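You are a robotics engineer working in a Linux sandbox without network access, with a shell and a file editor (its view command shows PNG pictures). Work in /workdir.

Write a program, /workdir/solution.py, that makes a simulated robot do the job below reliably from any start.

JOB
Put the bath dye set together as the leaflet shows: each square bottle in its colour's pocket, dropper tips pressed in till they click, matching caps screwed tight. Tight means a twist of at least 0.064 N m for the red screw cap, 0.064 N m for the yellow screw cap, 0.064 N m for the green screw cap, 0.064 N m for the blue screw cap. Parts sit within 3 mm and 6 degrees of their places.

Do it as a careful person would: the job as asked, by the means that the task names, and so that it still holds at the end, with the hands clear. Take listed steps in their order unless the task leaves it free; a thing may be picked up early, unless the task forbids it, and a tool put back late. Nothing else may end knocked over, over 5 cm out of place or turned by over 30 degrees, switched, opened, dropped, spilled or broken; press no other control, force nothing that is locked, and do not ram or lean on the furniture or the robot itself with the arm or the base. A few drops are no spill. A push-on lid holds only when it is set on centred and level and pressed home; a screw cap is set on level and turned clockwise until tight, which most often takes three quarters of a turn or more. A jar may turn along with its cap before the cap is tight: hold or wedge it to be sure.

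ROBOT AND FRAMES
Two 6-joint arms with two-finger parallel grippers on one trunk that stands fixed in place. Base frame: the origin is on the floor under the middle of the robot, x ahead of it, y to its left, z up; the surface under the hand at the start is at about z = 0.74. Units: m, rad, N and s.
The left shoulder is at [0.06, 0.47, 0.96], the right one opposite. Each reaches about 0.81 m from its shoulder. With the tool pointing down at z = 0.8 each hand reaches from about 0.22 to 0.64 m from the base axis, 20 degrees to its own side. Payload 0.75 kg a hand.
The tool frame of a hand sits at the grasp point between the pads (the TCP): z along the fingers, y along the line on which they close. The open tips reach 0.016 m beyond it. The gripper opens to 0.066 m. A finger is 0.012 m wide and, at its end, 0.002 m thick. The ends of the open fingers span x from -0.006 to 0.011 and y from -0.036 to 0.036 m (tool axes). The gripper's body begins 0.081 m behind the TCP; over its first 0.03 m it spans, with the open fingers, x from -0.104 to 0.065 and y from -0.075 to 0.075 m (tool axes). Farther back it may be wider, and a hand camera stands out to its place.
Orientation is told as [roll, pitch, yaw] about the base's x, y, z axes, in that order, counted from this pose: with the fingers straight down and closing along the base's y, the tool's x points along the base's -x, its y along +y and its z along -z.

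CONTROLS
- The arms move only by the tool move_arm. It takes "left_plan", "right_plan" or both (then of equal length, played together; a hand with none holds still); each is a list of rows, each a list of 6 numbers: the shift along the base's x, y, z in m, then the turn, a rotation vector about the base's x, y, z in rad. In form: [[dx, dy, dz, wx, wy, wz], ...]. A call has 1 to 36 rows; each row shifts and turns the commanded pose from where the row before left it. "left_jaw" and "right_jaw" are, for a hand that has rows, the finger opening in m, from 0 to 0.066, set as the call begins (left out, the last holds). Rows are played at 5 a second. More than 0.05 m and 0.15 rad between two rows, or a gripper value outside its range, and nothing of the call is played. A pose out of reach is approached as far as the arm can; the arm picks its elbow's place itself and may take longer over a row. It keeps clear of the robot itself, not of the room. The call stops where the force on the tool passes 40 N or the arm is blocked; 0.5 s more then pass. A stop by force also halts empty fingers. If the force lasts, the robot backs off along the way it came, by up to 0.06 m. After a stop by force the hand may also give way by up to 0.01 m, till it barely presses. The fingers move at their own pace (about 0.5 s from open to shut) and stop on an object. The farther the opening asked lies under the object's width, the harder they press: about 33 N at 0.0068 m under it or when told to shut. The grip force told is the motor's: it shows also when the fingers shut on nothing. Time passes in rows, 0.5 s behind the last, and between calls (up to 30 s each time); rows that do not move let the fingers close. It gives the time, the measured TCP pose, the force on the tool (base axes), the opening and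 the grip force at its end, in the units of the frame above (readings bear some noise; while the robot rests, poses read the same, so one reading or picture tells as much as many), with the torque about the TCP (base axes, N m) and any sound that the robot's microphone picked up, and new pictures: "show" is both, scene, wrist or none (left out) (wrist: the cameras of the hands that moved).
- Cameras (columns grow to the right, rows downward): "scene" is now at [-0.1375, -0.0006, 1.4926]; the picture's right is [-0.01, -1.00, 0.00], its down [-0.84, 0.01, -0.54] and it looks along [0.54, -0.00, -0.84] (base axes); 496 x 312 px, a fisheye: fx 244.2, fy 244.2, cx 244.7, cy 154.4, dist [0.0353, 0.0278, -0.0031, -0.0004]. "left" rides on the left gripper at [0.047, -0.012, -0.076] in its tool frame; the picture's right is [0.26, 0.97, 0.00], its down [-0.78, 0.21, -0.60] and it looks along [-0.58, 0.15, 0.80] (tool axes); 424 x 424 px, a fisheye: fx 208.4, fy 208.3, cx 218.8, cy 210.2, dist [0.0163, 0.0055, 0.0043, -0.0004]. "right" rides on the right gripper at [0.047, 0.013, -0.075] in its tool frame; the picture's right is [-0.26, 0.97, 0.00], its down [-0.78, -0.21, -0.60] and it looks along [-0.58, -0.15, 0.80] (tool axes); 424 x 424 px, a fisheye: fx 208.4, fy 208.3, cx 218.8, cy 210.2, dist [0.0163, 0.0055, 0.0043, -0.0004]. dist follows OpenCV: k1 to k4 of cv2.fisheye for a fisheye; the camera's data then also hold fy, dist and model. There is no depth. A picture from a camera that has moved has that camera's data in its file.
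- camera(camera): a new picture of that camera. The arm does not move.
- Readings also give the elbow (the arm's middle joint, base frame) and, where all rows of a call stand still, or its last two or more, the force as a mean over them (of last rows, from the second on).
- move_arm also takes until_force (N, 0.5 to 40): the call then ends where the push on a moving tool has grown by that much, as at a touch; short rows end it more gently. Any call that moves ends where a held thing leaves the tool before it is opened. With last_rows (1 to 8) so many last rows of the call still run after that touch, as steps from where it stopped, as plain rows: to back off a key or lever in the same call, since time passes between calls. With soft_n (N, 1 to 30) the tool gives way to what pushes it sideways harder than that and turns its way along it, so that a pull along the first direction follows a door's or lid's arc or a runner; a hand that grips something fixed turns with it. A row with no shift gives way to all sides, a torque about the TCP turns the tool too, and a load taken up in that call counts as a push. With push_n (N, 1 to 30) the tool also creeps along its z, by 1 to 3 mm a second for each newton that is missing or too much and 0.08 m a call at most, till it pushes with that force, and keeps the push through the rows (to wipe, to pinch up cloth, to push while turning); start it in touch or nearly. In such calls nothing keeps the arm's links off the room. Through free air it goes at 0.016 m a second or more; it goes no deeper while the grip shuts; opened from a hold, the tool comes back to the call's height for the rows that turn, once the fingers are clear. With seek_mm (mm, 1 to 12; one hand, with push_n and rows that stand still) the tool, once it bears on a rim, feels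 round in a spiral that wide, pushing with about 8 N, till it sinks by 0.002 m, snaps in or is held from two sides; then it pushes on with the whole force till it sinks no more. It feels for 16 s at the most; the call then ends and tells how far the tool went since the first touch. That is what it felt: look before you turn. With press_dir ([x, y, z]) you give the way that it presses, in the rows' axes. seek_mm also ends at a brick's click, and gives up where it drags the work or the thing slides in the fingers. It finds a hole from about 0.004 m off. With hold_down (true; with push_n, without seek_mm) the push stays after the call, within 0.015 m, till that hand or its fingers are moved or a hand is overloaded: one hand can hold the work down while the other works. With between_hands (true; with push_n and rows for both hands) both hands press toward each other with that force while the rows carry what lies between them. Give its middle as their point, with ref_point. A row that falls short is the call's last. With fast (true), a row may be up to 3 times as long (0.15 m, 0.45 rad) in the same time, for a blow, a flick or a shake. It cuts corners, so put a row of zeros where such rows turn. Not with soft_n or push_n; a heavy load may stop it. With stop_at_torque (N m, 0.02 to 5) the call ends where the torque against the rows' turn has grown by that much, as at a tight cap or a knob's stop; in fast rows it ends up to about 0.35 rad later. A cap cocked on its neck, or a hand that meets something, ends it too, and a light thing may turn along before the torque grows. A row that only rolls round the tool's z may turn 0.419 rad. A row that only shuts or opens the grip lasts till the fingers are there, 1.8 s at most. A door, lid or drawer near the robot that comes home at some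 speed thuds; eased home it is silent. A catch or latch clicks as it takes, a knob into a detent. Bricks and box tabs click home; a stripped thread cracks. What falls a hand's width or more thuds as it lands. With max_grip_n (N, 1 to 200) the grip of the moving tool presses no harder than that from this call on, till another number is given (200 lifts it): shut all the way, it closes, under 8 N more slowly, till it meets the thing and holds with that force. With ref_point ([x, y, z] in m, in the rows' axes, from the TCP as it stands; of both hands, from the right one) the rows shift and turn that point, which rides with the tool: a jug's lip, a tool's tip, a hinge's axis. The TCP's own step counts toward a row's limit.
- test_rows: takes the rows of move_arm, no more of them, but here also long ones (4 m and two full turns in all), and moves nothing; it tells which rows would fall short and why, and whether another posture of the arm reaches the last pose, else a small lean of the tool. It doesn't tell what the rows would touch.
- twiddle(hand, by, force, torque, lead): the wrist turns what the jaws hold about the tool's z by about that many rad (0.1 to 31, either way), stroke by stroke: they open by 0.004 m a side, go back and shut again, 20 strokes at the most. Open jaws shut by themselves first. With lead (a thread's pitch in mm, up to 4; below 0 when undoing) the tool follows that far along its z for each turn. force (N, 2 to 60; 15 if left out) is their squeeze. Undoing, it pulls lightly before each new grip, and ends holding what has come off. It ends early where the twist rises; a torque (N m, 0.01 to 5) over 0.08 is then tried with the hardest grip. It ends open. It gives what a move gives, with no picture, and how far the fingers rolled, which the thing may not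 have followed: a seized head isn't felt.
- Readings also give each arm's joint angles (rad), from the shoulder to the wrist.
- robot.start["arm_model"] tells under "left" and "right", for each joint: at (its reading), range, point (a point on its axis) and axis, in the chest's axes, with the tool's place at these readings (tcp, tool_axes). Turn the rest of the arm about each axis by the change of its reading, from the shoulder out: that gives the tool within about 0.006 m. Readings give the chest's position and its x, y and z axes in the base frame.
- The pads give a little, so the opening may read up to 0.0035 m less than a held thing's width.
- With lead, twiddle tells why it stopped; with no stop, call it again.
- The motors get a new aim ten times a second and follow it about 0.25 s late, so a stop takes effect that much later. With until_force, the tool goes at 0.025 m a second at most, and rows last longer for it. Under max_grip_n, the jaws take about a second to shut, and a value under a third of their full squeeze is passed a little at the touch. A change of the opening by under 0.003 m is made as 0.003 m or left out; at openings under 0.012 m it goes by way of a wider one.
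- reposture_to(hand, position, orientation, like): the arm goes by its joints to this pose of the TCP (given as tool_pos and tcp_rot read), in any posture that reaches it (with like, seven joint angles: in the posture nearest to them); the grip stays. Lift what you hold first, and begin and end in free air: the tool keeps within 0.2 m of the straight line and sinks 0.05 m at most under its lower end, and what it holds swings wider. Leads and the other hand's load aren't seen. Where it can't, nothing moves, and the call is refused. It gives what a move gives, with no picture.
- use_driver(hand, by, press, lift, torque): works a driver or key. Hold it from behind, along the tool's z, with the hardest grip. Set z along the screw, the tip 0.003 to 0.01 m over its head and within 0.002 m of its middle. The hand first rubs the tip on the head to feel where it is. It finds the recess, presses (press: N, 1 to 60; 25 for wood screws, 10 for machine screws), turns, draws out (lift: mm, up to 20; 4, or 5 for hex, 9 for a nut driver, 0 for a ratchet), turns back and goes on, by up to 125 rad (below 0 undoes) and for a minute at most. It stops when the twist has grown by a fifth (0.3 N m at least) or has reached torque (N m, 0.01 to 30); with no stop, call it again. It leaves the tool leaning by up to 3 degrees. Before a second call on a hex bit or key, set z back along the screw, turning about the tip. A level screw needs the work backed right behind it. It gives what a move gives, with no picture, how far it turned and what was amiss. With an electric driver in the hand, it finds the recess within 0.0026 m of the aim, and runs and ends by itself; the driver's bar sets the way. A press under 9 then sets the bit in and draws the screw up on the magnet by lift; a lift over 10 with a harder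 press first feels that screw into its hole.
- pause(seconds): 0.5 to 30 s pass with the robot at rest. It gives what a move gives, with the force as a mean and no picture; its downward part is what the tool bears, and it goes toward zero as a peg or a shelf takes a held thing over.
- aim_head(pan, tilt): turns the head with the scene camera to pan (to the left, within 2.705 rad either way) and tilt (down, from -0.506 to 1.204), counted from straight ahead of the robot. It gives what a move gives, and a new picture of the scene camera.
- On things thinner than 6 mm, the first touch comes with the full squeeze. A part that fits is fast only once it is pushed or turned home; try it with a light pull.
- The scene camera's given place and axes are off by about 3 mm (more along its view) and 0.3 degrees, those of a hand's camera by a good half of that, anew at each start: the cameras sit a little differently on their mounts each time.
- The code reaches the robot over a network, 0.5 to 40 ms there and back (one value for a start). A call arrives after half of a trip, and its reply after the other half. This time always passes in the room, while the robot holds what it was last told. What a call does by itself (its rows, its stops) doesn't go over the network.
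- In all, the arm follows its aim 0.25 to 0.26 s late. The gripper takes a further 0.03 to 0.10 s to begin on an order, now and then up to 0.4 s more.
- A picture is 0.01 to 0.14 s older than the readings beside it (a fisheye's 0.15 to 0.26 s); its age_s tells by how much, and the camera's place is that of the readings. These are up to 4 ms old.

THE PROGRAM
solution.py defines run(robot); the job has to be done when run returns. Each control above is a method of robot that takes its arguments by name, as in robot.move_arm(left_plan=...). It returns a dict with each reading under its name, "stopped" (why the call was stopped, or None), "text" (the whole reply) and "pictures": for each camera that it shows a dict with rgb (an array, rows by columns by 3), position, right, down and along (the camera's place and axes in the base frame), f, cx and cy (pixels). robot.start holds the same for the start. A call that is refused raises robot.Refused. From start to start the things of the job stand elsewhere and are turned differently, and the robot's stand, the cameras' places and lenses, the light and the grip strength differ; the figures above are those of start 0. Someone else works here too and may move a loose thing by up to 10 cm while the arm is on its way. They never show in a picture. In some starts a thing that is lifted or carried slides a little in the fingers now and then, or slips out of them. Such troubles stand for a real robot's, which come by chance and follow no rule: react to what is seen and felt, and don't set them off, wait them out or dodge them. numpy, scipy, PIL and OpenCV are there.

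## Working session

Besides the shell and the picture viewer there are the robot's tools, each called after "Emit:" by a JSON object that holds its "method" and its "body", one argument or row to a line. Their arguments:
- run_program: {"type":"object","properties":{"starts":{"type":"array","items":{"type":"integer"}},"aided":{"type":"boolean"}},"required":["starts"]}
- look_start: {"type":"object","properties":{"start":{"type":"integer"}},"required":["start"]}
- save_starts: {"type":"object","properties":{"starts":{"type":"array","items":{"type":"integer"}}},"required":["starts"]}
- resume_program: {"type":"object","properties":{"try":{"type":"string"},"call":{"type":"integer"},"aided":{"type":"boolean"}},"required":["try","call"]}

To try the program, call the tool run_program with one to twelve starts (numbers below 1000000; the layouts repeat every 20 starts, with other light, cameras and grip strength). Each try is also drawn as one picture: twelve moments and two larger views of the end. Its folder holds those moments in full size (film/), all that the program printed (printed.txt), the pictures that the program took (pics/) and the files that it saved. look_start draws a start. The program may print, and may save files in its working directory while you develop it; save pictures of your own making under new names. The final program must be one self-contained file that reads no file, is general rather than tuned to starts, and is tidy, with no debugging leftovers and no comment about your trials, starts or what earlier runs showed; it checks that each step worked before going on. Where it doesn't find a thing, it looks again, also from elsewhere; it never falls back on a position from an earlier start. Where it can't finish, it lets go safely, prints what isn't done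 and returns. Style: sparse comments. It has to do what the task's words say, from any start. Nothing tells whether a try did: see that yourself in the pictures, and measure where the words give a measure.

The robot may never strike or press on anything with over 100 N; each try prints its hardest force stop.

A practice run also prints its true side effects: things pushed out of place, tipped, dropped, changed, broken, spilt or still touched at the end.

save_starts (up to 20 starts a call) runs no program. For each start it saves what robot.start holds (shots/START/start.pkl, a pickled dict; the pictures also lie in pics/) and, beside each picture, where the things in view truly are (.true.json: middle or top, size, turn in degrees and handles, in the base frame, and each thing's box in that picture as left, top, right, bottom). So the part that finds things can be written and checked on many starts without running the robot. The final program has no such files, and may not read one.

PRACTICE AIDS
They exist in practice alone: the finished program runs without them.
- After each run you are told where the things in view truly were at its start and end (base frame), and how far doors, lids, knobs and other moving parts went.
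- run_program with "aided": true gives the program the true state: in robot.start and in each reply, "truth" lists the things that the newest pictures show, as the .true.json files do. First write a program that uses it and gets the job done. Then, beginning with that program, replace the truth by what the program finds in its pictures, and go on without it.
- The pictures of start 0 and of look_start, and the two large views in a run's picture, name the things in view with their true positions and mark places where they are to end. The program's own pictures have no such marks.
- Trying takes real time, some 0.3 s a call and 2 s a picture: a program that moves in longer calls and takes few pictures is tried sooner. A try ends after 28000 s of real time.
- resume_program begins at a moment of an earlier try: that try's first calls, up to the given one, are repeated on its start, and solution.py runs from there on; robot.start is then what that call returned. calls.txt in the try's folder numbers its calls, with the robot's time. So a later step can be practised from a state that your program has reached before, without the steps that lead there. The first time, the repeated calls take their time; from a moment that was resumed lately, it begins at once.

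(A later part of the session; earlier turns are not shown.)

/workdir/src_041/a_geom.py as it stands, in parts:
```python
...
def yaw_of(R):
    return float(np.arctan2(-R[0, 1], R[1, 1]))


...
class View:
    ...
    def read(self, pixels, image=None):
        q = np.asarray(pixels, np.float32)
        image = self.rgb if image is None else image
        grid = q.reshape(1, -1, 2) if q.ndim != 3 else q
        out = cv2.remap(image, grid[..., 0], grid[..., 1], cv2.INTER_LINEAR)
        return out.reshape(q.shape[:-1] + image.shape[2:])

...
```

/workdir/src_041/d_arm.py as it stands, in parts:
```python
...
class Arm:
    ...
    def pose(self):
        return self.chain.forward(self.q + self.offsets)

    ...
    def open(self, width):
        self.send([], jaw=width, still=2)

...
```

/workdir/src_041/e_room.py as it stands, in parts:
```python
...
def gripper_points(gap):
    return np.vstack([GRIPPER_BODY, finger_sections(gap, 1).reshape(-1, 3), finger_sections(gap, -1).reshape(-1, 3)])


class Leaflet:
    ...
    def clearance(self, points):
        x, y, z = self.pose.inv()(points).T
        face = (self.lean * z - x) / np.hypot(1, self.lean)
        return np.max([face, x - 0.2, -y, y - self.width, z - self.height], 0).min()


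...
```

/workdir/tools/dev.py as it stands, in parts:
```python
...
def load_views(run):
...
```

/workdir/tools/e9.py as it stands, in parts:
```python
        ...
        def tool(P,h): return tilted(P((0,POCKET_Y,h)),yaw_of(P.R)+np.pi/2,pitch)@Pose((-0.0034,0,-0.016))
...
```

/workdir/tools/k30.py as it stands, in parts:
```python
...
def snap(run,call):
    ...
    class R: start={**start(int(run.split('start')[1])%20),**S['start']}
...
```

View /workdir/runs/042_start7/film.png

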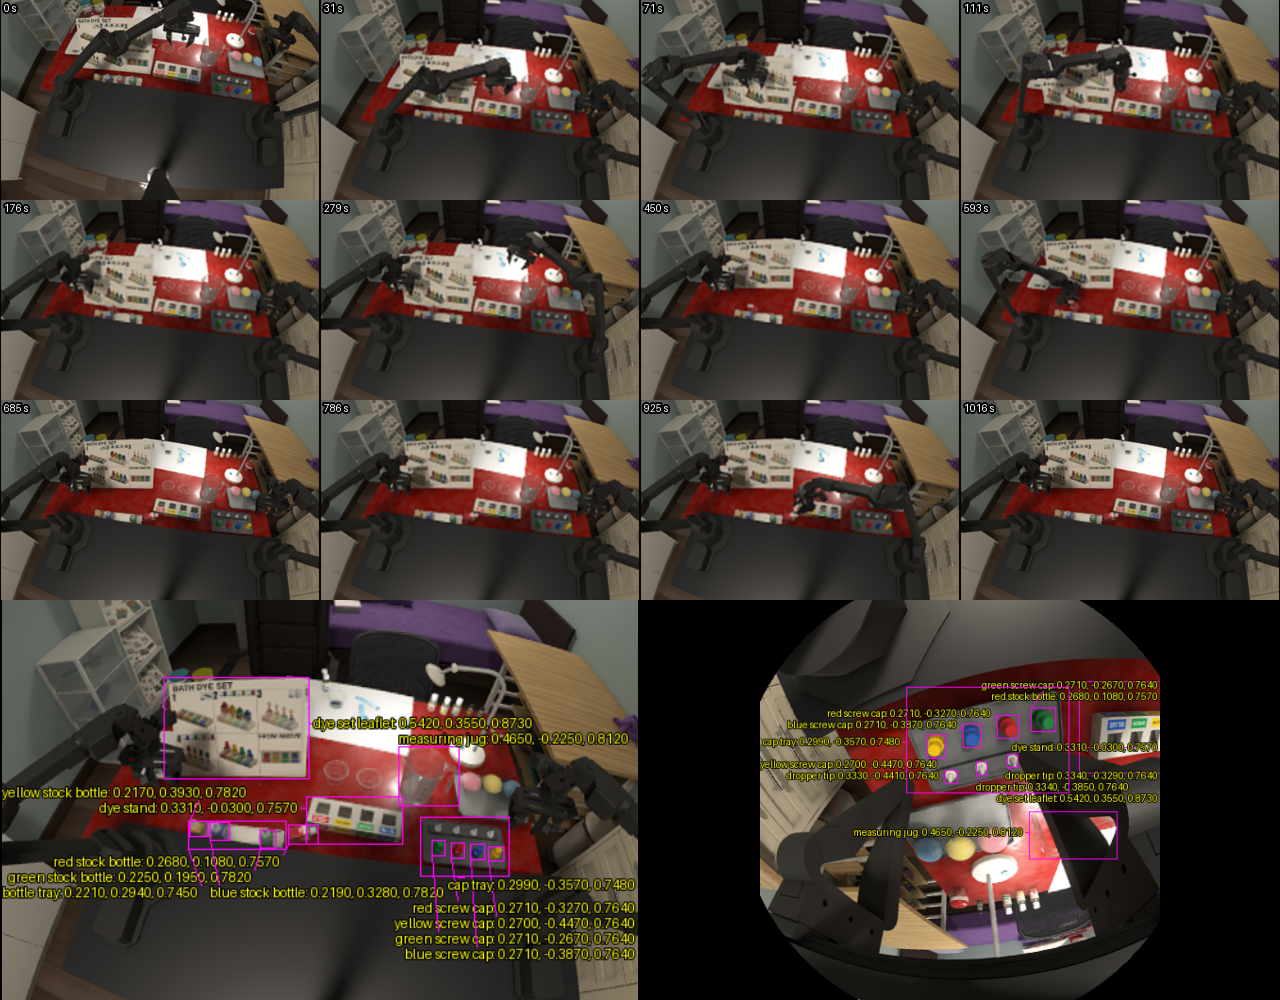

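```bash
cd /workdir; for d in runs/0{26,27,28,29,30,31,32,33,38}_start*; do n=$(grep -c -E "slipped out|left the tool" $d/printed.txt); m=$(grep -c "has slid" $d/printed.txt); k=$(grep -c -E "not where it was|not as it was" $d/printed.txt); echo -n "$(basename $d | sed 's/_start/:/') $n/$m/$k  "; done; echo; cat > tools/k77.py <<'EOF'
exec(open('/workdir/tools/k30.py').read())
V,_=load_views('042_start7'); j=snap('042_start7',90); print(j.leaflet.pose.p,np.degrees(yaw_of(j.leaflet.pose.R)))
for i,v in enumerate(V[:42]):
    if v.tool is None: continue
    T=[t for t in v.truth if 'leaflet' in t['name']]
    print(i,v.call,v.tag,v.side,v.tool.p*1e3,v.tool.R[:,2],'clr %.3f'%j.leaflet.clearance(v.tool(gripper_points(0.066))),T and (T[0]['centre'],T[0]['yaw']))
EOF
python3 tools/k77.py | tail -32
```

```text
026:1 0/0/0  026:10 0/0/0  026:12 0/0/0  026:13 0/0/0  026:15 0/0/0  026:16 0/0/0  026:17 0/0/0  026:2 0/0/2  026:3 0/0/0  026:4 0/0/0  026:5 0/0/0  026:9 0/0/0  027:10 0/0/0  027:13 0/0/0  028:1 0/0/4  028:10 0/0/0  028:12 0/0/8  028:13 0/0/0  028:2 0/0/2  028:3 0/0/2  028:5 0/0/8  028:9 0/0/8  029:1 0/0/1  029:10 0/0/0  029:12 0/0/0  029:13 0/0/0  029:16 0/0/0  029:5 0/0/1  029:7 0/0/0  029:8 0/0/0  029:9 0/0/0  030:11 0/0/0  030:13 0/0/0  030:14 0/0/1  030:15 0/0/1  030:17 0/0/2  030:18 0/0/1  030:25 0/0/1  030:4 0/0/2  030:6 0/0/1  030:8 0/0/0  031:* //  032:0 0/0/0  032:10 0/0/0  032:13 0/0/0  032:14 0/0/0  032:17 0/0/1  032:19 4/0/0  032:22 0/0/0  032:26 0/0/0  032:38 0/0/0  032:8 0/0/0  033:101 0/0/0  033:103 0/0/0  033:105 0/0/0  033:107 0/0/0  033:109 0/0/1  033:110 0/0/0  033:111 0/0/0  033:112 0/0/1  033:115 6/2/0  033:116 0/0/0  033:117 0/0/1  033:119 0/0/0  038:1002 0/0/1  038:1009 0/0/1  grep: runs/031_start*/printed.txt: No such file or directory
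grep: runs/031_start*/printed.txt: No such file or directory
grep: runs/031_start*/printed.txt: No such file or directory
Traceback (most recent call last):
  File "/workdir/tools/k77.py", line 2, in <module>
    V,_=load_views('042_start7'); j=snap('042_start7',90); print(j.leaflet.pose.p,np.degrees(yaw_of(j.leaflet.pose.R)))
                                    ~~~~^^^^^^^^^^^^^^^^^
  File "<string>", line 12, in snap
FileNotFoundError: [Errno 2] No such file or directory: '/workdir/runs/042_start7/snap_90.pkl'
```

```bash
cd /workdir; ls; wc -l src/*.py; cat src/g_job.py
```

```text
__pycache__
bench.pkl
bench3.pkl
bench4.pkl
bench_0.pkl
bench_1.pkl
bench_2.pkl
pics
runs
shots
solution.py
src
src_028
src_029
src_030
src_031
src_033
src_034
src_041
src_wip1
start0
tools
view
  161 src/a_geom.py
  136 src/b_edges.py
   37 src/c_fingers.py
   49 src/c_round.py
   78 src/c_stand.py
  199 src/c_types.py
  327 src/d_arm.py
   56 src/e_room.py
  172 src/f_workplace.py
  565 src/g_job.py
 1780 total


NUDGES = [(0, 0), (0, 0), (0.0015, 0), (-0.0015, 0)]
THREAD, ROLL_STEP = 4 * np.pi, 0.125
TIGHT = 0.11  # N m at the wrist: the 0.064 asked for, the joint's friction and a margin
RASTER, TABLE_THICKNESS, TRAY_TOP = 0.002, 0.04, TABLE + 0.004
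LEANS = ((0,), (0.3, -0.3), (0.5, -0.5))
STEEP_SLANTS, FLAT_SLANTS, ASKEW = (0.8, 0.65, 0.95, 0.55, 1.1), (1.45, 1.25, 1.7, 1.95), 0.52
CROSSWISE = [(np.pi / 2 + off, -np.pi / 2 - off) for off in np.radians([0, 25, -25, 55, -55, 90])]


class Job(Workplace):
    def reaches(self, arm, part):
        place = self.socket(part, 0).p
        return arm.distance(place) < REACH or arm is self.nearest(place)

    def hide_stand(self, view, whole=False, but=None):
        """Masks the parts in the stand, and if asked the stand too."""
        for part in self.fitted:
            if part is not but:
                view.hide(self.stand(part.in_stand() + self.off_centre[part.pocket]))
        if whole:
            for k in range(4):
                view.hide(self.stand(pocket_centre(k) + box((-0.037, 0.037), (-0.05, 0.035), (-0.034, 0), 0.04)))

    def believable(self, part, pose):
        taken = any(norm((pose.p - other.p)[:2]) < 0.018 for _, other in self.standing())
        blank = sum(norm(pose.p - other.p) < 0.012 and abs(tilt_of(pose.R) - tilt_of(other.R)) < 0.3 for other in part.blanks) > 1
        return not taken and not blank and self.beyond_reach(pose.p) < 0.06 and self.leaflet.clearance(pose.p[None]) > 0

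    def note(self, view, wanted, centre, half):
        """Enters the places of the loose parts that the view shows, as far as they are needed next."""
        self.hide_stand(view, whole=True)
        sorts = (Tip, Cap) if isinstance(wanted, Tip) else type(wanted)
        centre, scans = np.r_[centre[:2], TRAY_TOP], {}
        for part in self.parts:
            if isinstance(part, sorts) and not part.pose and part not in self.fitted:
                looks = part.sort if isinstance(part, Tip) else part.name
                scans[looks] = scans.get(looks) or scan(view, part, centre, half)
                part.pose = next((pose for score, pose in scans[looks] if score > part.sure and self.believable(part, pose)), None)
        if not wanted.pose:
            wanted.pose = next((fit.pose for fit in scan_fallen(view, wanted, centre, half) if self.believable(wanted, fit.pose)), None)

    def search(self, part):
        """Looks over the table with the hands' cameras till the part is seen."""
        side = 1 if isinstance(part, Bottle) else -1
        first = part.last_seen if part.last_seen is not None else self.first_stand.p + (-0.07, 0.31 * side, 0)
        spots = sorted(box((0.27, 0.51), (-0.6, 0.6), (0, 0), 0.15)[::2], key=lambda spot: norm((spot - first)[:2]))
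        for spot in [first] + spots:
            arm = self.nearest(spot)
            spot = np.array([max(spot[0], 0.24), spot[1], TABLE + part.top / 2])
            pose = self.viewpoint(arm, spot, 0.17, 0.0)
            if pose:
                self.make_way(arm)
                self.travel(arm, pose, jaw=OPEN)
                self.note(arm.look(), part, spot, 0.18)
                if part.pose:
                    return
        doubted, part.blanks = part.blanks, []
        raise (Setback if doubted else Unfinished)(f"the {part.name} is nowhere to be seen")

    def sight(self, arm, part, known=None):
        """Refines the part's pose from a new picture; gives what is known of it then."""
        view = arm.look()
        found = scan(view, part, part.spot, 0.018 if known is None else 0.005, part.tilt)
        if found and found[0][0] > (0.38 if known is None else 0.3):
            start = found[0][1]
            if not part.tilt:
                spin = wrap(yaw_of(start.R) - yaw_of(part.pose.R), np.pi / 2) if isinstance(part, Bottle) else 0.0
                start.R = yawed(yaw_of(part.pose.R) + spin)
            fit = fit_part(view, part, start) if known is None else \
                fit_part(view, part, start, part.pose, loosened(known, [0.0008] * 3 + [0.004] * 3))
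            rivals = scan_fallen(view, part, part.spot, 0.02) if known is None and fit.share < 0.8 else []
            if fit.share > 0.3 and all(rival.share < fit.share + 0.12 for rival in rivals):
                part.pose, part.last_seen = fit.pose, fit.pose.p
                return fit.known
        part.lose()
        self.note(view, part, part.last_seen, 0.14)
        raise Setback(f"the {part.name} is not as it was")

    def top_grips(self, part, leans):
        """On the trays, small parts are taken with the gripper's long bracket turned away from the tall things behind."""
        if isinstance(part, Bottle):
            yaws = wrap(yaw_of(part.pose.R), np.pi / 2) + np.pi / 2 * np.array([0, -1, 1, 2])
        elif part.pose.p[0] + 0.055 < self.stand.p[0] and abs(part.pose.p[1]) < 0.1:
            yaws = [0, np.pi, -0.4, 0.4, -1.57, 1.57]
        else:
            yaws = [np.pi, 3.0, 2.8, -3.0, -2.8, 0, 2.4, -2.4, 1.57, -1.57]
        for lean, (x, z, width), yaw in itertools.product(leans, part.grips, yaws):
            pad = hand(part.pose.p, yaw) @ Pose((0, 0, PAD - z), turn([0, lean, 0]))
            grip = pad @ Pose((-x, 0, -PAD))
            grip.width = width
            yield [grip.raised(part.top + FINGER_END + 0.008 - z), grip]

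    def side_grips(self, part, pose, holds):
        for held in holds:
            grip = pose @ held.inv()
            grip.width = part.side_grip[1]
            yield [grip.raised(0.14), grip.raised(0.032), grip]

    def righting_holds(self, arm, part):
        """The ways to hold a fallen part from which the hand can stand it up."""
        return [held for held in part.side_holds(STEEP_SLANTS) if self.resting_place(arm, part, held, self.places(part, [arm], 0.0))]

    def choose_grip(self, part):
        """The hand to take the part with, and its poses over it and at it."""
        arms = sorted(self.arms, key=lambda arm: (arm.distance(part.pose.p) > REACH, not self.reaches(arm, part), arm.distance(part.pose.p)))
        if part.tilt:
            self.survey_scene()
            self.righting = {arm: self.righting_holds(arm, part) for arm in arms}
            arms.sort(key=lambda arm: -len(self.righting[arm]))
            ways = [(arm, self.righting[arm]) for arm in arms] + [(arm, part.side_holds(FLAT_SLANTS + STEEP_SLANTS)) for arm in arms]
            tiers = [(arm, self.side_grips(part, part.pose, holds), 0.003) for arm, holds in ways]
        else:
            tiers = [(arm, self.top_grips(part, leans), leeway) for arm in arms for leeway in (0.007, 0.0) for leans in LEANS]
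        for arm, choices, leeway in tiers:
            self.make_way(arm)
            choice = self.roomiest(arm, choices, part.berth, part.pose.p, leeway)
            if choice:
                return arm, *choice[-2:]
        part.lose()
        raise Setback(f"the {part.name} can't be got at")

    def pick(self, part):
        arm, hover, grip = self.choose_grip(part)
        if arm.gap > part.berth + 0.003:
            arm.open(part.berth)
        if not part.tilt:
            part.pose = Pose(part.pose.p, yawed(yaw_of(grip.R @ DOWNWARD)))
        wanted, rise = grip.inv() @ part.pose, hover.p[2] - grip.p[2]

        def over(height):
            return part.resting(part.spot + height * UP, yaw_of(part.pose.R), part.tilt) @ wanted.inv()

        high = over(rise + 0.025)
        above = [[high @ Pose((high.inv()(part.pose(part.middle))[0] - x, 0, 0))] for x in (0.047, 0.033, 0.018, 0.003)]
        self.travel(arm, (self.roomiest(arm, above, part.berth) or [hover])[0], jaw=part.berth)
        known = self.sight(arm, part)
        arm.move(over(rise), step=0.015)
        arm.settle(over(rise), 0.0025)
        self.sight(arm, part, known)
        arm.move(over(rise), over(0.008), step=0.008)
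        if arm.lower(over(0), 5.0) > 0.004:
            raise Setback(f"the fingers met something over the {part.name}")
        x, _, z = arm.pose.inv()(part.pose.p)
        arm.width = grip.width
        arm.shut()
        if not arm.grips():
            raise Setback(f"the fingers missed the {part.name}")
        arm.load, arm.held = part, Pose((x, 0, z), wanted.R)
        arm.move(arm.pose.raised(0.025), step=0.008)
        return arm

    def sight_load(self, view, arm):
        """Measures how the load lies in the fingers, and masks it."""
        arm.check_hold()
        part, prior = arm.load, view.tool @ arm.held
        model = part.looks(prior)[1]
        shifts = box((-0.003, 0.003), (-0.001, 0.001), (-0.018, 0.005), 0.0005)
        score = agreement(view, model(prior.inv()(view.cam.p)), prior, shifts @ prior.R.T) - 8 * np.linalg.norm(shifts * [2, 2, 1], axis=1)
        slid = prior @ Pose(shifts[np.argmax(score)])
        known = information([0.0008, 0.0005, 0.003, 0.004, 0.01, 0.006])
        kept, moved = [fit_edges(view, model, prior, known, (3, 2, 2), 3, start, blur=0.7) for start in (prior, slid)]
        fit = moved if moved.share > kept.share + 0.05 else kept
        if fit.share > 0.5 or fit.share > kept.share + 0.15:
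            arm.held = view.tool.inv() @ fit.pose
        view.hide(fit.pose(part.hull))

    def sight_stand(self, view, doubt):
        """Finds the stand within doubt of where it was; if it isn't there, looks for it from the head."""
        self.hide_stand(view)
        shifts = level_grid((0, 0, 0), (doubt, doubt), 0.001).reshape(-1, 3)
        edges = stand_edges(self.stand.inv()(view.cam.p))
        start = self.stand.moved(shifts[np.argmax(agreement(view, edges[::2], self.stand, shifts))])
        known = information([doubt, doubt, 0.003, 0.012, 0.012, 0.03])
        fit = fit_edges(view, stand_edges, self.stand, known, (5, 4, 3, 2, 2), start=start, glare=1.5)
        if fit.share < 0.5 or fit.hits < 60:
            self.survey_scene()
            raise Setback("the stand is not where it was")
        self.stand = fit.pose

    def sight_socket(self, arm, doubt):
        """Measures the load, the stand and, for a tip or cap, how its bottle sits in the pocket."""
        view, bottle = arm.look(), self.parts[arm.load.pocket]
        self.sight_load(view, arm)
        past_load = view.free.copy()
        self.sight_stand(view, doubt)
        if bottle is not arm.load:
            view.free = past_load
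            self.hide_stand(view, but=bottle)
            centred = self.stand @ Pose(pocket_centre(bottle.pocket) + bottle.seat * UP)
            fit = fit_edges(view, bottle.edges, centred, information([8e-4, 8e-4, 3e-4, 0.003, 0.003, 0.02]), (2, 2, 1.5), floor=3)
            if fit.share > 0.45 and fit.hits > 40:
                self.off_centre[bottle.pocket, :2] = np.clip(centred.inv()(fit.pose.p)[:2], -0.0012, 0.0012)

    def let_go(self, arm, opening):
        arm.relax()
        arm.load = None
        arm.open(opening)

    def table_room(self):
        """A raster over the table, and how far each of its points is from the edge and from all things but the stand."""
        grid = level_grid((0.4, 0.05, TABLE), (0.21, 0.39), RASTER)
        self.hide_stand(self.scene, whole=True)
        past_edge = np.maximum.accumulate(bare_table(self.scene, grid - TABLE_THICKNESS * UP), axis=1)
        bare = cv2.morphologyEx(bare_table(self.scene, grid).astype(np.uint8), cv2.MORPH_CLOSE, np.ones((5, 5), np.uint8))
        _, patch = cv2.connectedComponents(bare & past_edge)
        top = patch == np.bincount(patch.ravel(), patch.ravel() > 0).argmax()
        room = RASTER * (cv2.distanceTransform(top.astype(np.uint8), cv2.DIST_L2, 5) - 0.5)
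        for part, pose in self.standing():
            if part not in self.fitted:
                room = np.minimum(room, np.linalg.norm((grid - pose.p)[..., :2], axis=2) - part.radius - 0.012)
        return grid, room

    def bare_spots(self, arms):
        """The bare places on the table that all these hands reach, and the room at each."""
        grid, room = self.table_room()
        reach = np.max([np.linalg.norm((grid - arm.chain.shoulder)[..., :2], axis=2) for arm in arms], 0)
        keep = (reach > 0.33) & (reach < REACH - 0.003) & (room > 0.014)
        return grid[keep], room[keep]

    def free_spots(self, arms, spacing=0.02):
        """The places before the stand where these hands can set a part down, the best first."""
        spots, room = self.bare_spots(arms)
        room = np.minimum(room, stand_clearance(self.stand, spots) - 0.006)
        kept = []
        for i in np.argsort(0.03 * (spots[:, 0] + np.abs(spots[:, 1])) - np.minimum(room, 0.04)):
            if room[i] > 0.014 and spots[i, 0] < self.stand.p[0] and all(norm(spots[i] - other) > spacing for other in kept):
                kept.append(spots[i])
        return kept

    def places(self, part, arms, tilt):
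        """The poses in which a part that is held from its side might be set down, along the table's edge if it can be."""
        spots = self.free_spots(arms, 0.035)
        for place in (part.resting(spot, yaw, tilt) for yaws in CROSSWISE for spot in spots for yaw in yaws):
            shadow = place(part.hull) * [1, 1, 0] + TABLE * UP
            turned = norm(place.to(part.pose)[3:]) > 0.2
            if not tilt or (turned and stand_clearance(self.stand, shadow).min() > 0.006 and bare_table(self.scene, shadow).mean() > 0.9):
                yield place

    def resting_place(self, arm, part, held, places):
        """The first of the places where the hand has room to set down the part that it holds so; None if there is none."""
        downs = (place @ held.inv() for place in places)
        choice = self.roomiest(arm, ([down.raised(0.12), down.raised(0.035), down] for down in downs), part.opening, part.pose.p)
        return choice and choice[-1] @ held

    def put_down(self, arm, part):
        """Stands the part on the table. One that is held too flat for that is laid where it can be taken more steeply."""
        def can_be_righted(place):
            return self.roomiest(arm, self.side_grips(part, place, self.righting[arm]), part.side_berth, part.pose.p, 0.012)

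        self.make_way(arm)
        if tilt_of(arm.held.R @ DOWNWARD) < ASKEW:
            ways = [(part.resting(spot, yaw) for spot in self.free_spots(self.arms) for yaw in (0, np.pi, -0.4, 0.4))]
        else:
            ways = [self.places(part, [arm], 0.0)] + [filter(can_be_righted, self.places(part, [arm], tilt)) for tilt in part.rests]
            ways += [self.places(part, self.arms, tilt) for tilt in part.rests]
        place = next(filter(None, (self.resting_place(arm, part, arm.held, places) for places in ways)), None)
< truncated lines 294-314 >
...s, key=lambda yaw: abs(np.cos(yaw)) + 0.1 * abs(wrap(yaw - now)))
        choices = [[self.socket(part, height, yaw) @ held.inv() for height in (part.clear + 0.006, part.seat)] for yaw in yaws]
        choice = self.roomiest(arm, choices, part.opening - 0.006, self.socket(part, 0).p)
        if not choice:
            raise Unfinished(f"the place of the {part.name} can't be got at")
        return yaws[choices.index(choice)]

    def place(self, arm, part):
        """Takes the part in the hand to its pocket, or its bottle, and puts it home."""
        def over(height, nudge=(0, 0)):
            return self.socket(part, height, yaw) @ Pose((*nudge, 0)) @ arm.held.inv()

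        self.make_way(arm)
        yaw = self.facing(arm, part, arm.held)
        self.travel(arm, arm.drawn_in(over(part.clear + 0.018)))
        self.sight_socket(arm, 0.012)
        arm.move(over(part.clear + 0.008), step=0.008)
        for nudge in NUDGES:
            arm.settle(over(part.entry + 0.009, nudge), 0.0015)
            self.sight_socket(arm, 0.003)
            arm.settle(over(part.entry + 0.008, nudge), 0.002, 2)
            left = arm.lower(over(part.seat - 0.005, nudge), 6.0 if isinstance(part, Bottle) else 3.5) - 0.005
            arm.check_hold()
            if left < 0.0065 and (not isinstance(part, Tip) or self.press(arm)):
                self.fitted.append(part)
                if isinstance(part, Cap):
                    arm.load, part.turned = None, 0.0
                    return self.tighten(arm, part, arm.held)
                self.let_go(arm, part.opening - 0.005)
                return arm.move(arm.drawn_in(arm.pose.raised(0.04)), step=0.012)
        raise Setback(f"the {part.name} does not go in")

    def press(self, arm):
        """Pushes straight down, harder and harder, till the tip clicks."""
        for force in range(8, 30, 3):
            if "snap" in arm.heard or "click" in arm.heard:
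                return True
            arm.bear([arm.pose], force)
        return "snap" in arm.heard or "click" in arm.heard

    def roll_room(self, arm, pose_at, direction, target):
        """How far the wrist can roll from where it is: clockwise for direction 1."""
        angle = 0.0
        while abs(arm.q[5] - arm.sign * direction * (angle + ROLL_STEP)) < 2.95 and \
                self.clearance(arm, [pose_at(direction * (angle + ROLL_STEP))], 0.04, target) > 0.006:
            angle += ROLL_STEP
        return angle

    def screw(self, arm, cap, held):
        """Turns the cap in strokes, with a grip so light that the pads slip soon after it is tight."""
        top, resisted, offsets = self.socket(cap, cap.seat).p, 0.0, []

        def pose_at(angle):
            sunk = (cap.seat - cap.tight) * min(1.0, (cap.turned + max(angle, 0)) / THREAD)
            return Pose(top - sunk * UP, yawed(yaw - angle)) @ held.inv()

        while cap.turned < 1.5 * THREAD:
            arm.shut(13)
            if not arm.grips():
                raise Setback(f"the fingers missed the {cap.name}")
            yaw, gap, angle = yaw_of((arm.pose @ held).R), arm.gap, 0.0
            room = self.roll_room(arm, pose_at, 1, top)
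            while angle < room:
                count = 2 if resisted or cap.turned + angle > THREAD - 1.4 else 6
                angles = [a for a in angle + ROLL_STEP * np.arange(1, count + 1) if a <= room]
                arm.bear([pose_at(a) for a in angles], 1.0 if cap.turned + angle < 1.4 else 0.0)
                angle = angles[-1]
                offsets.append(arm.windup - arm.twist)
                twist = (arm.twist + arm.windup - np.mean(offsets)) / 2
                if twist > TIGHT or arm.gap < gap - 0.0015:
                    resisted += max(twist, TIGHT)
                    break
                resisted = resisted if angle < 0.75 else 0.0
            cap.turned += angle
            self.let_go(arm, 0.04)
            if resisted > (2.7 if cap.turned > THREAD + 0.25 else 8) * TIGHT:
                return
            yaw, held, arm.width = yaw_of((arm.pose @ held).R), cap.regrip, cap.width
            back = min(self.roll_room(arm, pose_at, -1, top), max(0.75, THREAD + 1.5 - cap.turned))
            if not back:
                break
            arm.bear([pose_at(-a) for a in np.arange(0, back + 0.01, ROLL_STEP)])
            arm.settle(pose_at(-back), 0.001, 3)
            arm.relax()
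        raise Setback(f"the {cap.name} does not get tight")

    def sight_cap(self, arm, cap, doubt):
        """How high the cap sits on its bottle over its tight place."""
        view = arm.look()
        self.sight_stand(view, doubt)
        view.free = past_fingers(view)
        home, shifts = self.socket(cap, cap.tight), box((-0.002, 0.002), (-0.002, 0.002), (-0.001, 0.008), 0.001)
        score = rate(view, cap, home, shifts)
        if score.max() < 0.15:
            self.fitted.remove(cap)
            cap.pose, cap.last_seen = None, home.p
            raise Setback(f"the {cap.name} is not on its bottle")
        known = information([5e-4, 5e-4, 0.004, 0.01, 0.01, 0.01])
        fit = fit_edges(view, cap.edges, home, known, (2, 2, 1.5), floor=3, start=home.moved(shifts[np.argmax(score)]))
        return fit.pose.p[2] - home.p[2]

    def tighten(self, arm, cap, held):
        self.screw(arm, cap, held)
        arm.move(arm.drawn_in(arm.pose.raised(0.05)), step=0.012)
        if self.sight_cap(arm, cap, 0.004) > 0.002 and cap.turned < THREAD:
            raise Setback(f"the {cap.name} has not gone down on its thread")
        self.tight.append(cap)

    def retighten(self, arm, cap):
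        """Takes hold again of a cap that is on its bottle but not tight."""
        def over(height):
            return self.socket(cap, height, yaw) @ cap.regrip.inv()

        self.make_way(arm)
        yaw = self.facing(arm, cap, cap.regrip)
        self.travel(arm, arm.drawn_in(over(cap.tight + 0.05)), jaw=0.04)
        height = np.clip(self.sight_cap(arm, cap, 0.012), 0, cap.seat - cap.tight)
        cap.turned = min(cap.turned, THREAD * (1 - height / (cap.seat - cap.tight)))
        arm.move(over(cap.tight + 0.04), over(cap.tight + height + 0.004), step=0.008)
        arm.settle(over(cap.tight + height), 0.001, 4)
        arm.width = cap.width
        self.tighten(arm, cap, cap.regrip)

    def stand_way(self, shifts, leeway):
        """The places on the stand's way over bare table, for the first of the shifts that has one."""
        grid, room = self.table_room()
        outline = self.stand(rectangle((0, 0, TABLE - STAND_TOP), (0.26, 0.084), 0, trim=0).point)
        for shift, first in ((shift, first) for shift in shifts for first in ([0, 1, 0], [1, 0, 0])):
            swept = np.vstack([outline + step for step in (*np.linspace(0, shift * first, 12), *np.linspace(shift * first, shift, 12))])
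            away = stand_clearance(self.stand, swept)
            cols, rows = np.clip(np.round((swept - grid[0, 0])[:, :2] / RASTER).astype(int), 0, np.array(room.shape[::-1]) - 1).T
            if ((away < 0.006) | (room[rows, cols] > np.minimum(leeway, away / 2))).all():
                return [self.stand.p + shift * first, self.stand.p + shift]
        return None

    def at_stand(self, point, yaw, lean):
        """The tool with its fingertips at a point of the stand, turned from square to it and leaning."""
        facing = wrap(yaw_of(self.stand.R) + np.pi / 2, np.pi) + yaw
        return Pose(self.stand(point), yawed(facing) @ turn([0, -lean, 0]) @ DOWNWARD) @ Pose((-0.0034, 0, -FINGER_END))

    def stand_hold(self, way):
        """How to take the stand: by a wall between two empty pockets, or else by a bottle in it."""
        full = {part.pocket for part in self.fitted}
        holds = [((pocket_centre(k) + pocket_centre(k + 1)) / 2 - 0.014 * UP, 0.0, 0.0275) for k in (1, 0, 2) if not full & {k, k + 1}]
        holds += [(pocket_centre(k) + 0.016 * UP, yaw, 0.034) for k in (1, 2, 0, 3) if k in full for yaw in (-np.pi / 2, np.pi / 2)]
        free = [arm for arm in self.arms if not arm.load]
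        for leans in ((0, 0.1, 0.2, 0.3, -0.1, -0.2, -0.3), (0.4, 0.5, 0.6, 0.7, -0.45, -0.6)):
            for (point, yaw, width), lean, arm in itertools.product(holds, leans, free):
                low = self.at_stand(point * [1, 1, 0] + 0.016 * UP, yaw, lean)
                poses = [low.moved((p - self.stand.p) * [1, 1, 0] + 0.006 * arm.outward(p)) for p in (self.stand.p, *way)]
                poses = [pose.raised(0.075 if width > 0.03 else 0.03) for pose in poses] + poses
                if all(arm.posture(pose) is not None for pose in poses) and self.leaflet.clearance(np.vstack([pose(gripper_points(0.047)) for pose in poses])) > 0.006:
                    arm.width = width
                    return arm, (point, yaw, lean), poses[0].p[2] - self.at_stand(point, yaw, lean).p[2]
        raise Unfinished("the stand is out of reach")

    def slide_stand(self, way):
        """Slides the stand over the table through the given places."""
        arm, hold, rise = self.stand_hold(way)
        self.make_way(arm)
        self.travel(arm, self.at_stand(*hold).raised(rise), jaw=0.047)
        self.sight_stand(arm.look(), 0.012)
        arm.move(self.at_stand(*hold).raised(rise), self.at_stand(*hold).raised(0.025), step=0.008)
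        self.sight_stand(arm.look(), 0.004)
        arm.settle(self.at_stand(*hold).raised(0.02), 0.001)
        arm.move(self.at_stand(*hold), step=0.005)
        grip = arm.pose
        arm.shut()
        if not arm.grips():
            raise Setback("the fingers missed the stand")
        self.stand_home = self.stand_home or self.stand
        for place in way:
            arm.drag(grip.moved((place - self.stand.p) * [1, 1, 0] + 0.001 * UP))
        self.stand = self.stand.moved((arm.pose.p - grip.p) * [1, 1, 0])
        self.let_go(arm, 0.045)
        arm.move(arm.pose.raised(rise), step=0.01)
        self.survey_scene()

    def stand_excess(self, shift=0.0):
        """How far the stand's worst pocket would lie out of reach."""
        return max(self.beyond_reach(self.stand(pocket_centre(k)) + shift) for k in range(4))

    def fetch_stand(self):
        """Slides the stand to the nearest place where its pockets are in reach and parts can be passed on before it."""
        spots, room = self.bare_spots(self.arms)
        spots = spots[room > 0.016]
        shifts = sorted(box((-0.21, max(0.0, 0.36 - self.stand.p[0])), (-0.1, 0.1), (0, 0), 0.004)[::2], key=lambda s: norm(s * [1, 1.5, 0]))

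        def serves(shift, margin, gap):
            before = spots[spots[:, 0] < self.stand.p[0] + shift[0]]
            return self.stand_excess(shift) < -margin and (stand_clearance(self.stand.moved(shift), before) > gap).any()

        for margin, gap, leeway in ((0.02, 0.036, 0.012), (0.011, 0.03, 0.008), (0.002, 0.026, 0.005), (-0.004, 0.023, 0.005)):
            way = self.stand_way((shift for shift in shifts if serves(shift, margin, gap)), leeway)
            if way:
                return self.slide_stand(way)
        raise Unfinished("the stand can't be brought into reach")

    def stand_is_home(self):
        return not self.stand_home or norm(self.stand.p - self.stand_home.p) < 0.04

    def return_stand(self):
        """Slides the stand back to where it stood."""
        self.survey_scene()
        offsets = sorted(box((-0.03, 0), (-0.016, 0.016), (0, 0), 0.005)[::2], key=norm)
        way = self.stand_way([(self.stand_home.p - self.stand.p) * [1, 1, 0] + offset for offset in offsets], 0.006)
        if not way:
            raise Setback("the stand's old place is not free")
        self.slide_stand(way)

    def advance(self, part):
        if self.stand_excess() > (0.009 if self.fitted or self.stand_home else -0.005):
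            return self.fetch_stand()
        if part in self.fitted:
            return self.retighten(self.nearest(self.socket(part, 0).p), part)
        arm = next((arm for arm in self.arms if arm.load is part), None)
        if not arm:
            if not part.pose:
                self.search(part)
            arm = self.pick(part)
        arm.heard = ""
        well_held = norm(turn_of(arm.held.R @ DOWNWARD)) < 0.1 and any(abs(arm.width - grip[2]) < 0.003 for grip in part.grips)
        if well_held and self.reaches(arm, part):
            return self.place(arm, part)
        if not self.free_spots(self.arms):
            self.survey_scene()
        if not self.free_spots(self.arms):
            return self.fetch_stand()
        self.put_down(arm, part)

    def recover(self):
        for arm in self.arms:
            if arm.load and arm.empty():
                arm.load.pose, arm.load.last_seen, arm.load = None, arm.pose.p, None
            if arm.pose.p[2] < CRUISE - 0.01:
                arm.relax()
                if not arm.load:
                    arm.open(min(OPEN, arm.gap + 0.012))
                arm.move(arm.drawn_in(arm.pose.raised(CRUISE - arm.pose.p[2])), step=0.015)
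            if not arm.in_step:
                self.park(arm)

    def done(self, part):
        return part in (self.tight if isinstance(part, Cap) else self.fitted)

    def persist(self, step, done, failure, tries):
        troubled, self.setbacks = False, 0
        for _ in range(tries):
            try:
                if troubled:
                    self.recover()
                troubled = False
                if not done():
                    step()
                if done():
                    return
            except (Setback, self.robot.Refused) as setback:
                print(f"Trying again: {setback}.")
                troubled, self.setbacks = True, self.setbacks + 1
        raise Unfinished(failure)

    def assemble(self):
        for arm in self.arms:
            self.persist(lambda: self.prepare(arm), lambda: arm.matched, f"the {arm.side} arm could not be matched with its camera", 5)
        for part in self.parts:
            self.persist(lambda: self.advance(part), lambda: self.done(part), f"the {part.name} could not be fitted", 12)
        self.persist(self.return_stand, self.stand_is_home, "the stand could not be put back where it stood", 3)

    def withdraw(self):
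        """Sets down what a hand still holds and draws both hands back."""
        steps = [self.recover] + [lambda arm=arm: arm.load and self.put_down(arm, arm.load) for arm in self.arms]
        for step in steps + [lambda arm=arm: self.park(arm) for arm in self.arms]:
            try:
                step()
            except (Setback, Unfinished, self.robot.Refused) as trouble:
                print(f"While drawing back: {trouble}.")


def run(robot):
    job = Job(robot)
    try:
        job.assemble()
    except Unfinished as reason:
        print(f"Stopped: {reason}.")
    job.withdraw()
    missing = [part.name for part in job.parts if not job.done(part)]
    print("Not done: " + ", ".join(missing) + "." if missing else "The set is complete.")
```

```bash
cd /workdir; cat src/e_room.py src/f_workplace.py
```

```text
GRIPPER_BODY = np.vstack([box((-0.025, 0.03), (-0.075, 0.075), (-0.1, -0.076)), box((-0.118, -0.04), (-0.025, 0.025), (-0.137, -0.095)),
                          box((0.03, 0.066), (-0.025, 0.025), (-0.092, -0.072)), box((-0.04, 0.04), (-0.04, 0.04), (-0.215, -0.1), 0.03)])


def gripper_points(gap):
    return np.vstack([GRIPPER_BODY, finger_sections(gap, 1).reshape(-1, 3), finger_sections(gap, -1).reshape(-1, 3)])


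class Leaflet:
    """The standing leaflet. Its frame lies at the right end of its foot, x toward its back and y along it."""
    width, height, lean = 0.42, 0.265, 0.555

    def __init__(self, view, stand):
        shifts = level_grid((0.45, 0.25, TABLE), (0.25, 0.4), 0.004).reshape(-1, 3)
        score = rate(view, self, Pose((0.45, 0.25, TABLE)), shifts - (0.45, 0.25, TABLE))
        if score.max() > 0.52:
            self.pose = fit_edges(view, self.edges, Pose(shifts[np.argmax(score)]), information([0.005, 0.005, 1e-4, 1e-3, 1e-3, 0.05]), (2, 1.5)).pose
        else:
            self.pose = Pose((stand.p[0] - 0.04, stand.p[1] + 0.14, TABLE))

    def face(self, y, z):
        return np.stack(np.broadcast_arrays(self.lean * np.array(z), y, z), -1)

    def edges(self, _):
        foot, ridge = self.face((0, 0.2), 0), self.face((0, 0.2), self.height)
        return joined([line(*foot, (-1, 0, 0), 0, spacing=0.008), line(*ridge, UP, 0, spacing=0.008),
                       line(foot[0], ridge[0], (0, -1, 0), 0, spacing=0.008), line(foot[0], (0.19, 0, 0), (0, -1, 0), 0, spacing=0.006)])

    def patches(self, _):
        return {"white": self.face(0.008, np.linspace(0.01, 0.25, 7)), "dim": self.face(np.linspace(0.03, 0.12, 7), 0.06),
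                "red": np.array([(-0.012, y, 0) for y in (-0.01, 0.01, 0.03, 0.05)])}

    def looks(self, _):
        return self.patches, self.edges

    def clearance(self, points):
        x, y, z = self.pose.inv()(points).T
        face = (self.lean * z - x) / np.hypot(1, self.lean)
        return np.max([face, x - 0.2, -y, y - self.width, z - self.height], 0).min()


def part_clearance(part, pose, points):
    x, y, z = pose.inv()(points).T
    return np.max([np.hypot(x, y) - part.radius, z - part.top, part.bottom - z], 0)


def stand_clearance(stand, points):
    x, y, z = stand.inv()(points).T
    return np.max([np.abs(x) - 0.13, np.abs(y) - 0.042, z], 0)


def bare_table(view, grid):
    """Which points of a raster on the table show its red top, or can't be seen."""
    return (view.sample(grid, view.likeness["red"]) > 0.5) | (view.sample(grid, view.free) < 0.5)


CRUISE = 0.9
REACH, ROOM, CLUTTER_HEIGHT = 0.578, 0.01, 0.05
HEAD_AIMS = ((0.15, 0.95), (-0.3, 0.95), (0.55, 0.95), (0.15, 0.7))
STUDY = ((0.15, 0.0), (0.12, 0.5), (0.12, -0.7), (0.095, 0.0), (0.13, 0.25), (0.11, -0.35), (0.14, -0.15))


class Workplace:
    """The arms, and what they know of the things round them."""

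    def __init__(self, robot):
        self.robot = robot
        self.arms = [Arm(robot, "left"), Arm(robot, "right")]
        self.parts = [sort(colour) for sort in (Bottle, Tip, Cap) for colour in COLOURS]
        self.fitted, self.tight, self.off_centre, self.head_shift = [], [], np.zeros((4, 3)), np.zeros(3)
        self.head = self.scene = self.stand = self.first_stand = self.stand_home = self.leaflet = None
        self.setbacks, self.righting = 0, {}

    def socket(self, part, height, yaw=0.0):
        return self.stand @ Pose(pocket_centre(part.pocket) + self.off_centre[part.pocket] + height * UP, yawed(yaw))

    def nearest(self, point):
        return min(self.arms, key=lambda arm: arm.distance(point))

    def beyond_reach(self, point):
        return self.nearest(point).distance(point) - REACH

    def standing(self):
        """The parts whose places are known, with their poses."""
        loads = [arm.load for arm in self.arms]
        return [(part, self.socket(part, part.seat) if part in self.fitted else part.pose)
                for part in self.parts if part not in loads and (part in self.fitted or part.pose)]

    def clearance(self, arm, poses, gap, target=None):
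        """The least room between the gripper, at any of the poses, and the things round it, but for the target."""
        points = np.vstack([pose(gripper_points(gap)) for pose in poses])
        room = [self.leaflet.clearance(points)] if self.leaflet else [1.0]
        if arm.load and self.leaflet:
            room.append(self.leaflet.clearance(np.vstack([(pose @ arm.held)(arm.load.hull) for pose in poses])))
        low = points[points[:, 2] < 0.87]
        if len(low) and self.stand:
            room.append(stand_clearance(self.stand, low).min() + 0.004)
            room += [part_clearance(part, pose, low).min() + 0.004 for part, pose in self.standing()
                     if target is None or norm((pose.p - target)[:2]) > 0.012]
            body = np.vstack([pose(GRIPPER_BODY) for pose in poses])
            clutter = ~bare_table(self.scene, np.c_[body[:, :2], np.full(len(body), TABLE)])
            room.append((body[:, 2] - TABLE - CLUTTER_HEIGHT * clutter).min())
        return min(room)

    def roomiest(self, arm, choices, gap, target=None, leeway=0.007):
        """Of several choices, each a list of poses, the first that is in reach and has room enough, else the roomiest.

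        After repeated setbacks a later one is taken, so as not to fail the same way again.
        """
        best, most, skip = None, 0.0, self.setbacks // 2
        for poses in choices:
            if any(arm.posture(pose) is None for pose in poses):
                continue
            room, last = self.clearance(arm, poses, gap, target), poses[-1]
            near_body = any(point[0] < 0.3 or arm.distance(point) < 0.22 for point in (last.p, last(-0.2 * UP)))
            if room > most and (not near_body or arm.admits(last.moved((-leeway, 0, 0)))):
                best, most, skip = poses, min(room, ROOM), skip - (room > ROOM)
                if skip < 0:
                    break
        return best

    def travel(self, arm, goal, jaw=None):
        """Rises, crosses over to the goal by the roomiest way, and comes down to it."""
        here, gap, best = arm.pose, max(arm.gap, jaw or 0), (-1.0, None)
        way = here.to(goal)
        if norm(way[:2]) < 0.06 and norm(way[3:]) < 0.25 and not arm.load and here.p[2] > goal.p[2] - 0.01:
            return arm.move(goal, jaw=jaw)
        low = CRUISE + (0.028 if arm.load else 0.0)
        for height, back in ((low, 0), (low, 0.01), (CRUISE + 0.05, 0), (CRUISE + 0.05, 0.06)):
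            ends = [arm.drawn_in(pose.raised(max(0, height - pose.p[2]))) for pose in (here, goal)]
            turns = [arm.drawn_in(plumb(end)) if arm.askew(end) else end for end in ends]
            drawn_back = [Pose(np.r_[min(here.p[0], goal.p[0]) - back, end.p[1:]], end.R) for end in turns if back]
            route = arm.route(list(dict.fromkeys([ends[0], turns[0], *drawn_back, turns[1], ends[1]])))
            room = self.clearance(arm, [pose for pose in route if pose.p[2] > CRUISE - 0.01], gap)
            if room > best[0] + 0.002:
                best = (room, route)
            if room > 0.01:
                break
        arm.follow(best[1], jaw=jaw)
        if arm.load:
            arm.check_hold()
        if norm(best[1][-1].to(goal)) > 0.001:
            arm.move(goal)

    def park(self, arm):
        rest = hand((0.22, 0.4 * arm.sign, 0.98))
        if not arm.in_step:
            if arm.pose.p[2] < 0.95:
                arm.move(arm.drawn_in(arm.pose.raised(0.95 - arm.pose.p[2])))
            arm.reposture(rest)
        elif norm(arm.pose.to(rest)) > 0.05:
            self.travel(arm, rest)

    def make_way(self, arm):
        for other in self.arms:
            if other is not arm:
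                self.park(other)

    def survey_scene(self):
        """Finds the stand and the leaflet with the head's camera; tells whether the stand has moved."""
        for arm in self.arms:
            self.park(arm)
        for aim in HEAD_AIMS:
            if aim != self.head:
                self.robot.aim_head(pan=aim[0], tilt=aim[1])
                self.robot.pause(seconds=0.5)
                self.head = aim
            view = View(self.robot.camera(camera="scene")["pictures"]["scene"])
            view.cam = view.cam.moved(self.head_shift)
            stand = find_stand(view, self.fitted)
            if stand:
                moved = not self.scene or norm(stand.to(self.scene.stand) * [1, 1, 1, 0, 0, 0.1]) > 0.004
                self.scene, view.stand, self.stand = view, stand, stand
                self.leaflet = self.leaflet or Leaflet(view, stand)
                return moved
        raise Setback("the stand is nowhere to be seen")

    def viewpoint(self, arm, target, distance, yaw):
        """A pose from which the camera sees target beyond the fingertips; the tool leans as far as it must to get there."""
        axis = np.cross(arm.outward(target), UP)
        choices = []
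        for lean in np.arange(0, 0.8, 0.1):
            for spin in (0, -0.3, 0.3, -0.6):
                R = turn(lean * axis) @ yawed(yaw + spin) @ DOWNWARD
                pose = Pose(target - R @ [0.032, 0, distance], R)
                choices.append([pose, pose.moved(0.005 * arm.outward(target))])
        best = self.roomiest(arm, choices, OPEN)
        return best and best[0]

    def calibrate(self, arm):
        """Looks at the stand from several sides to learn the arm's true poses; gives the stand's, if that came out well."""
        self.make_way(arm)
        stand, views, sightings = self.scene.stand, [], []
        facing = wrap(yaw_of(stand.R) + np.pi / 2, np.pi)
        for distance, yaw in STUDY:
            pose = self.viewpoint(arm, stand.p, distance, facing + yaw * arm.sign)
            if not pose:
                continue
            self.travel(arm, pose, jaw=OPEN)
            view, guess = arm.look(), stand
            views.append(view)
            arm.fit_mount(views)
            if not sightings:
                guess = match_stand(view, stand.p, 0.05, yaw_of(stand.R) + np.radians(np.arange(-9, 10, 3)))[1] or stand
            fit = fit_edges(view, stand_edges, guess, information([0.02] * 3 + [0.1] * 3), (10, 8, 6, 4, 3, 2, 2), glare=1.5)
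            if fit.share > 0.5 and fit.hits > 120:
                sighting = (view.q, view.cam.inv() @ fit.pose, fit.info)
                offsets, agreed, misfit = arm.calibrate(sightings + [sighting], self.scene.stand)
                if misfit < 4.5:
                    arm.offsets, stand = offsets, agreed
                    sightings.append(sighting)
            if len(sightings) == 4 or len(views) - len(sightings) > 2:
                break
        return stand if len(sightings) == 4 or len(sightings) == len(views) == 3 else None

    def prepare(self, arm):
        """Matches the arm with its camera and with the head's; that counts only if the stand has kept still meanwhile."""
        if not self.scene:
            self.survey_scene()
            self.first_stand = self.stand
        stand = self.calibrate(arm)
        if not self.survey_scene() and stand:
            shift = (stand.p - self.stand.p) * [0.65, 0.65, 0]
            self.head_shift += shift
            self.scene.cam, self.stand = self.scene.cam.moved(shift), self.stand.moved(shift)
            self.scene.stand, arm.matched = self.stand, True
```

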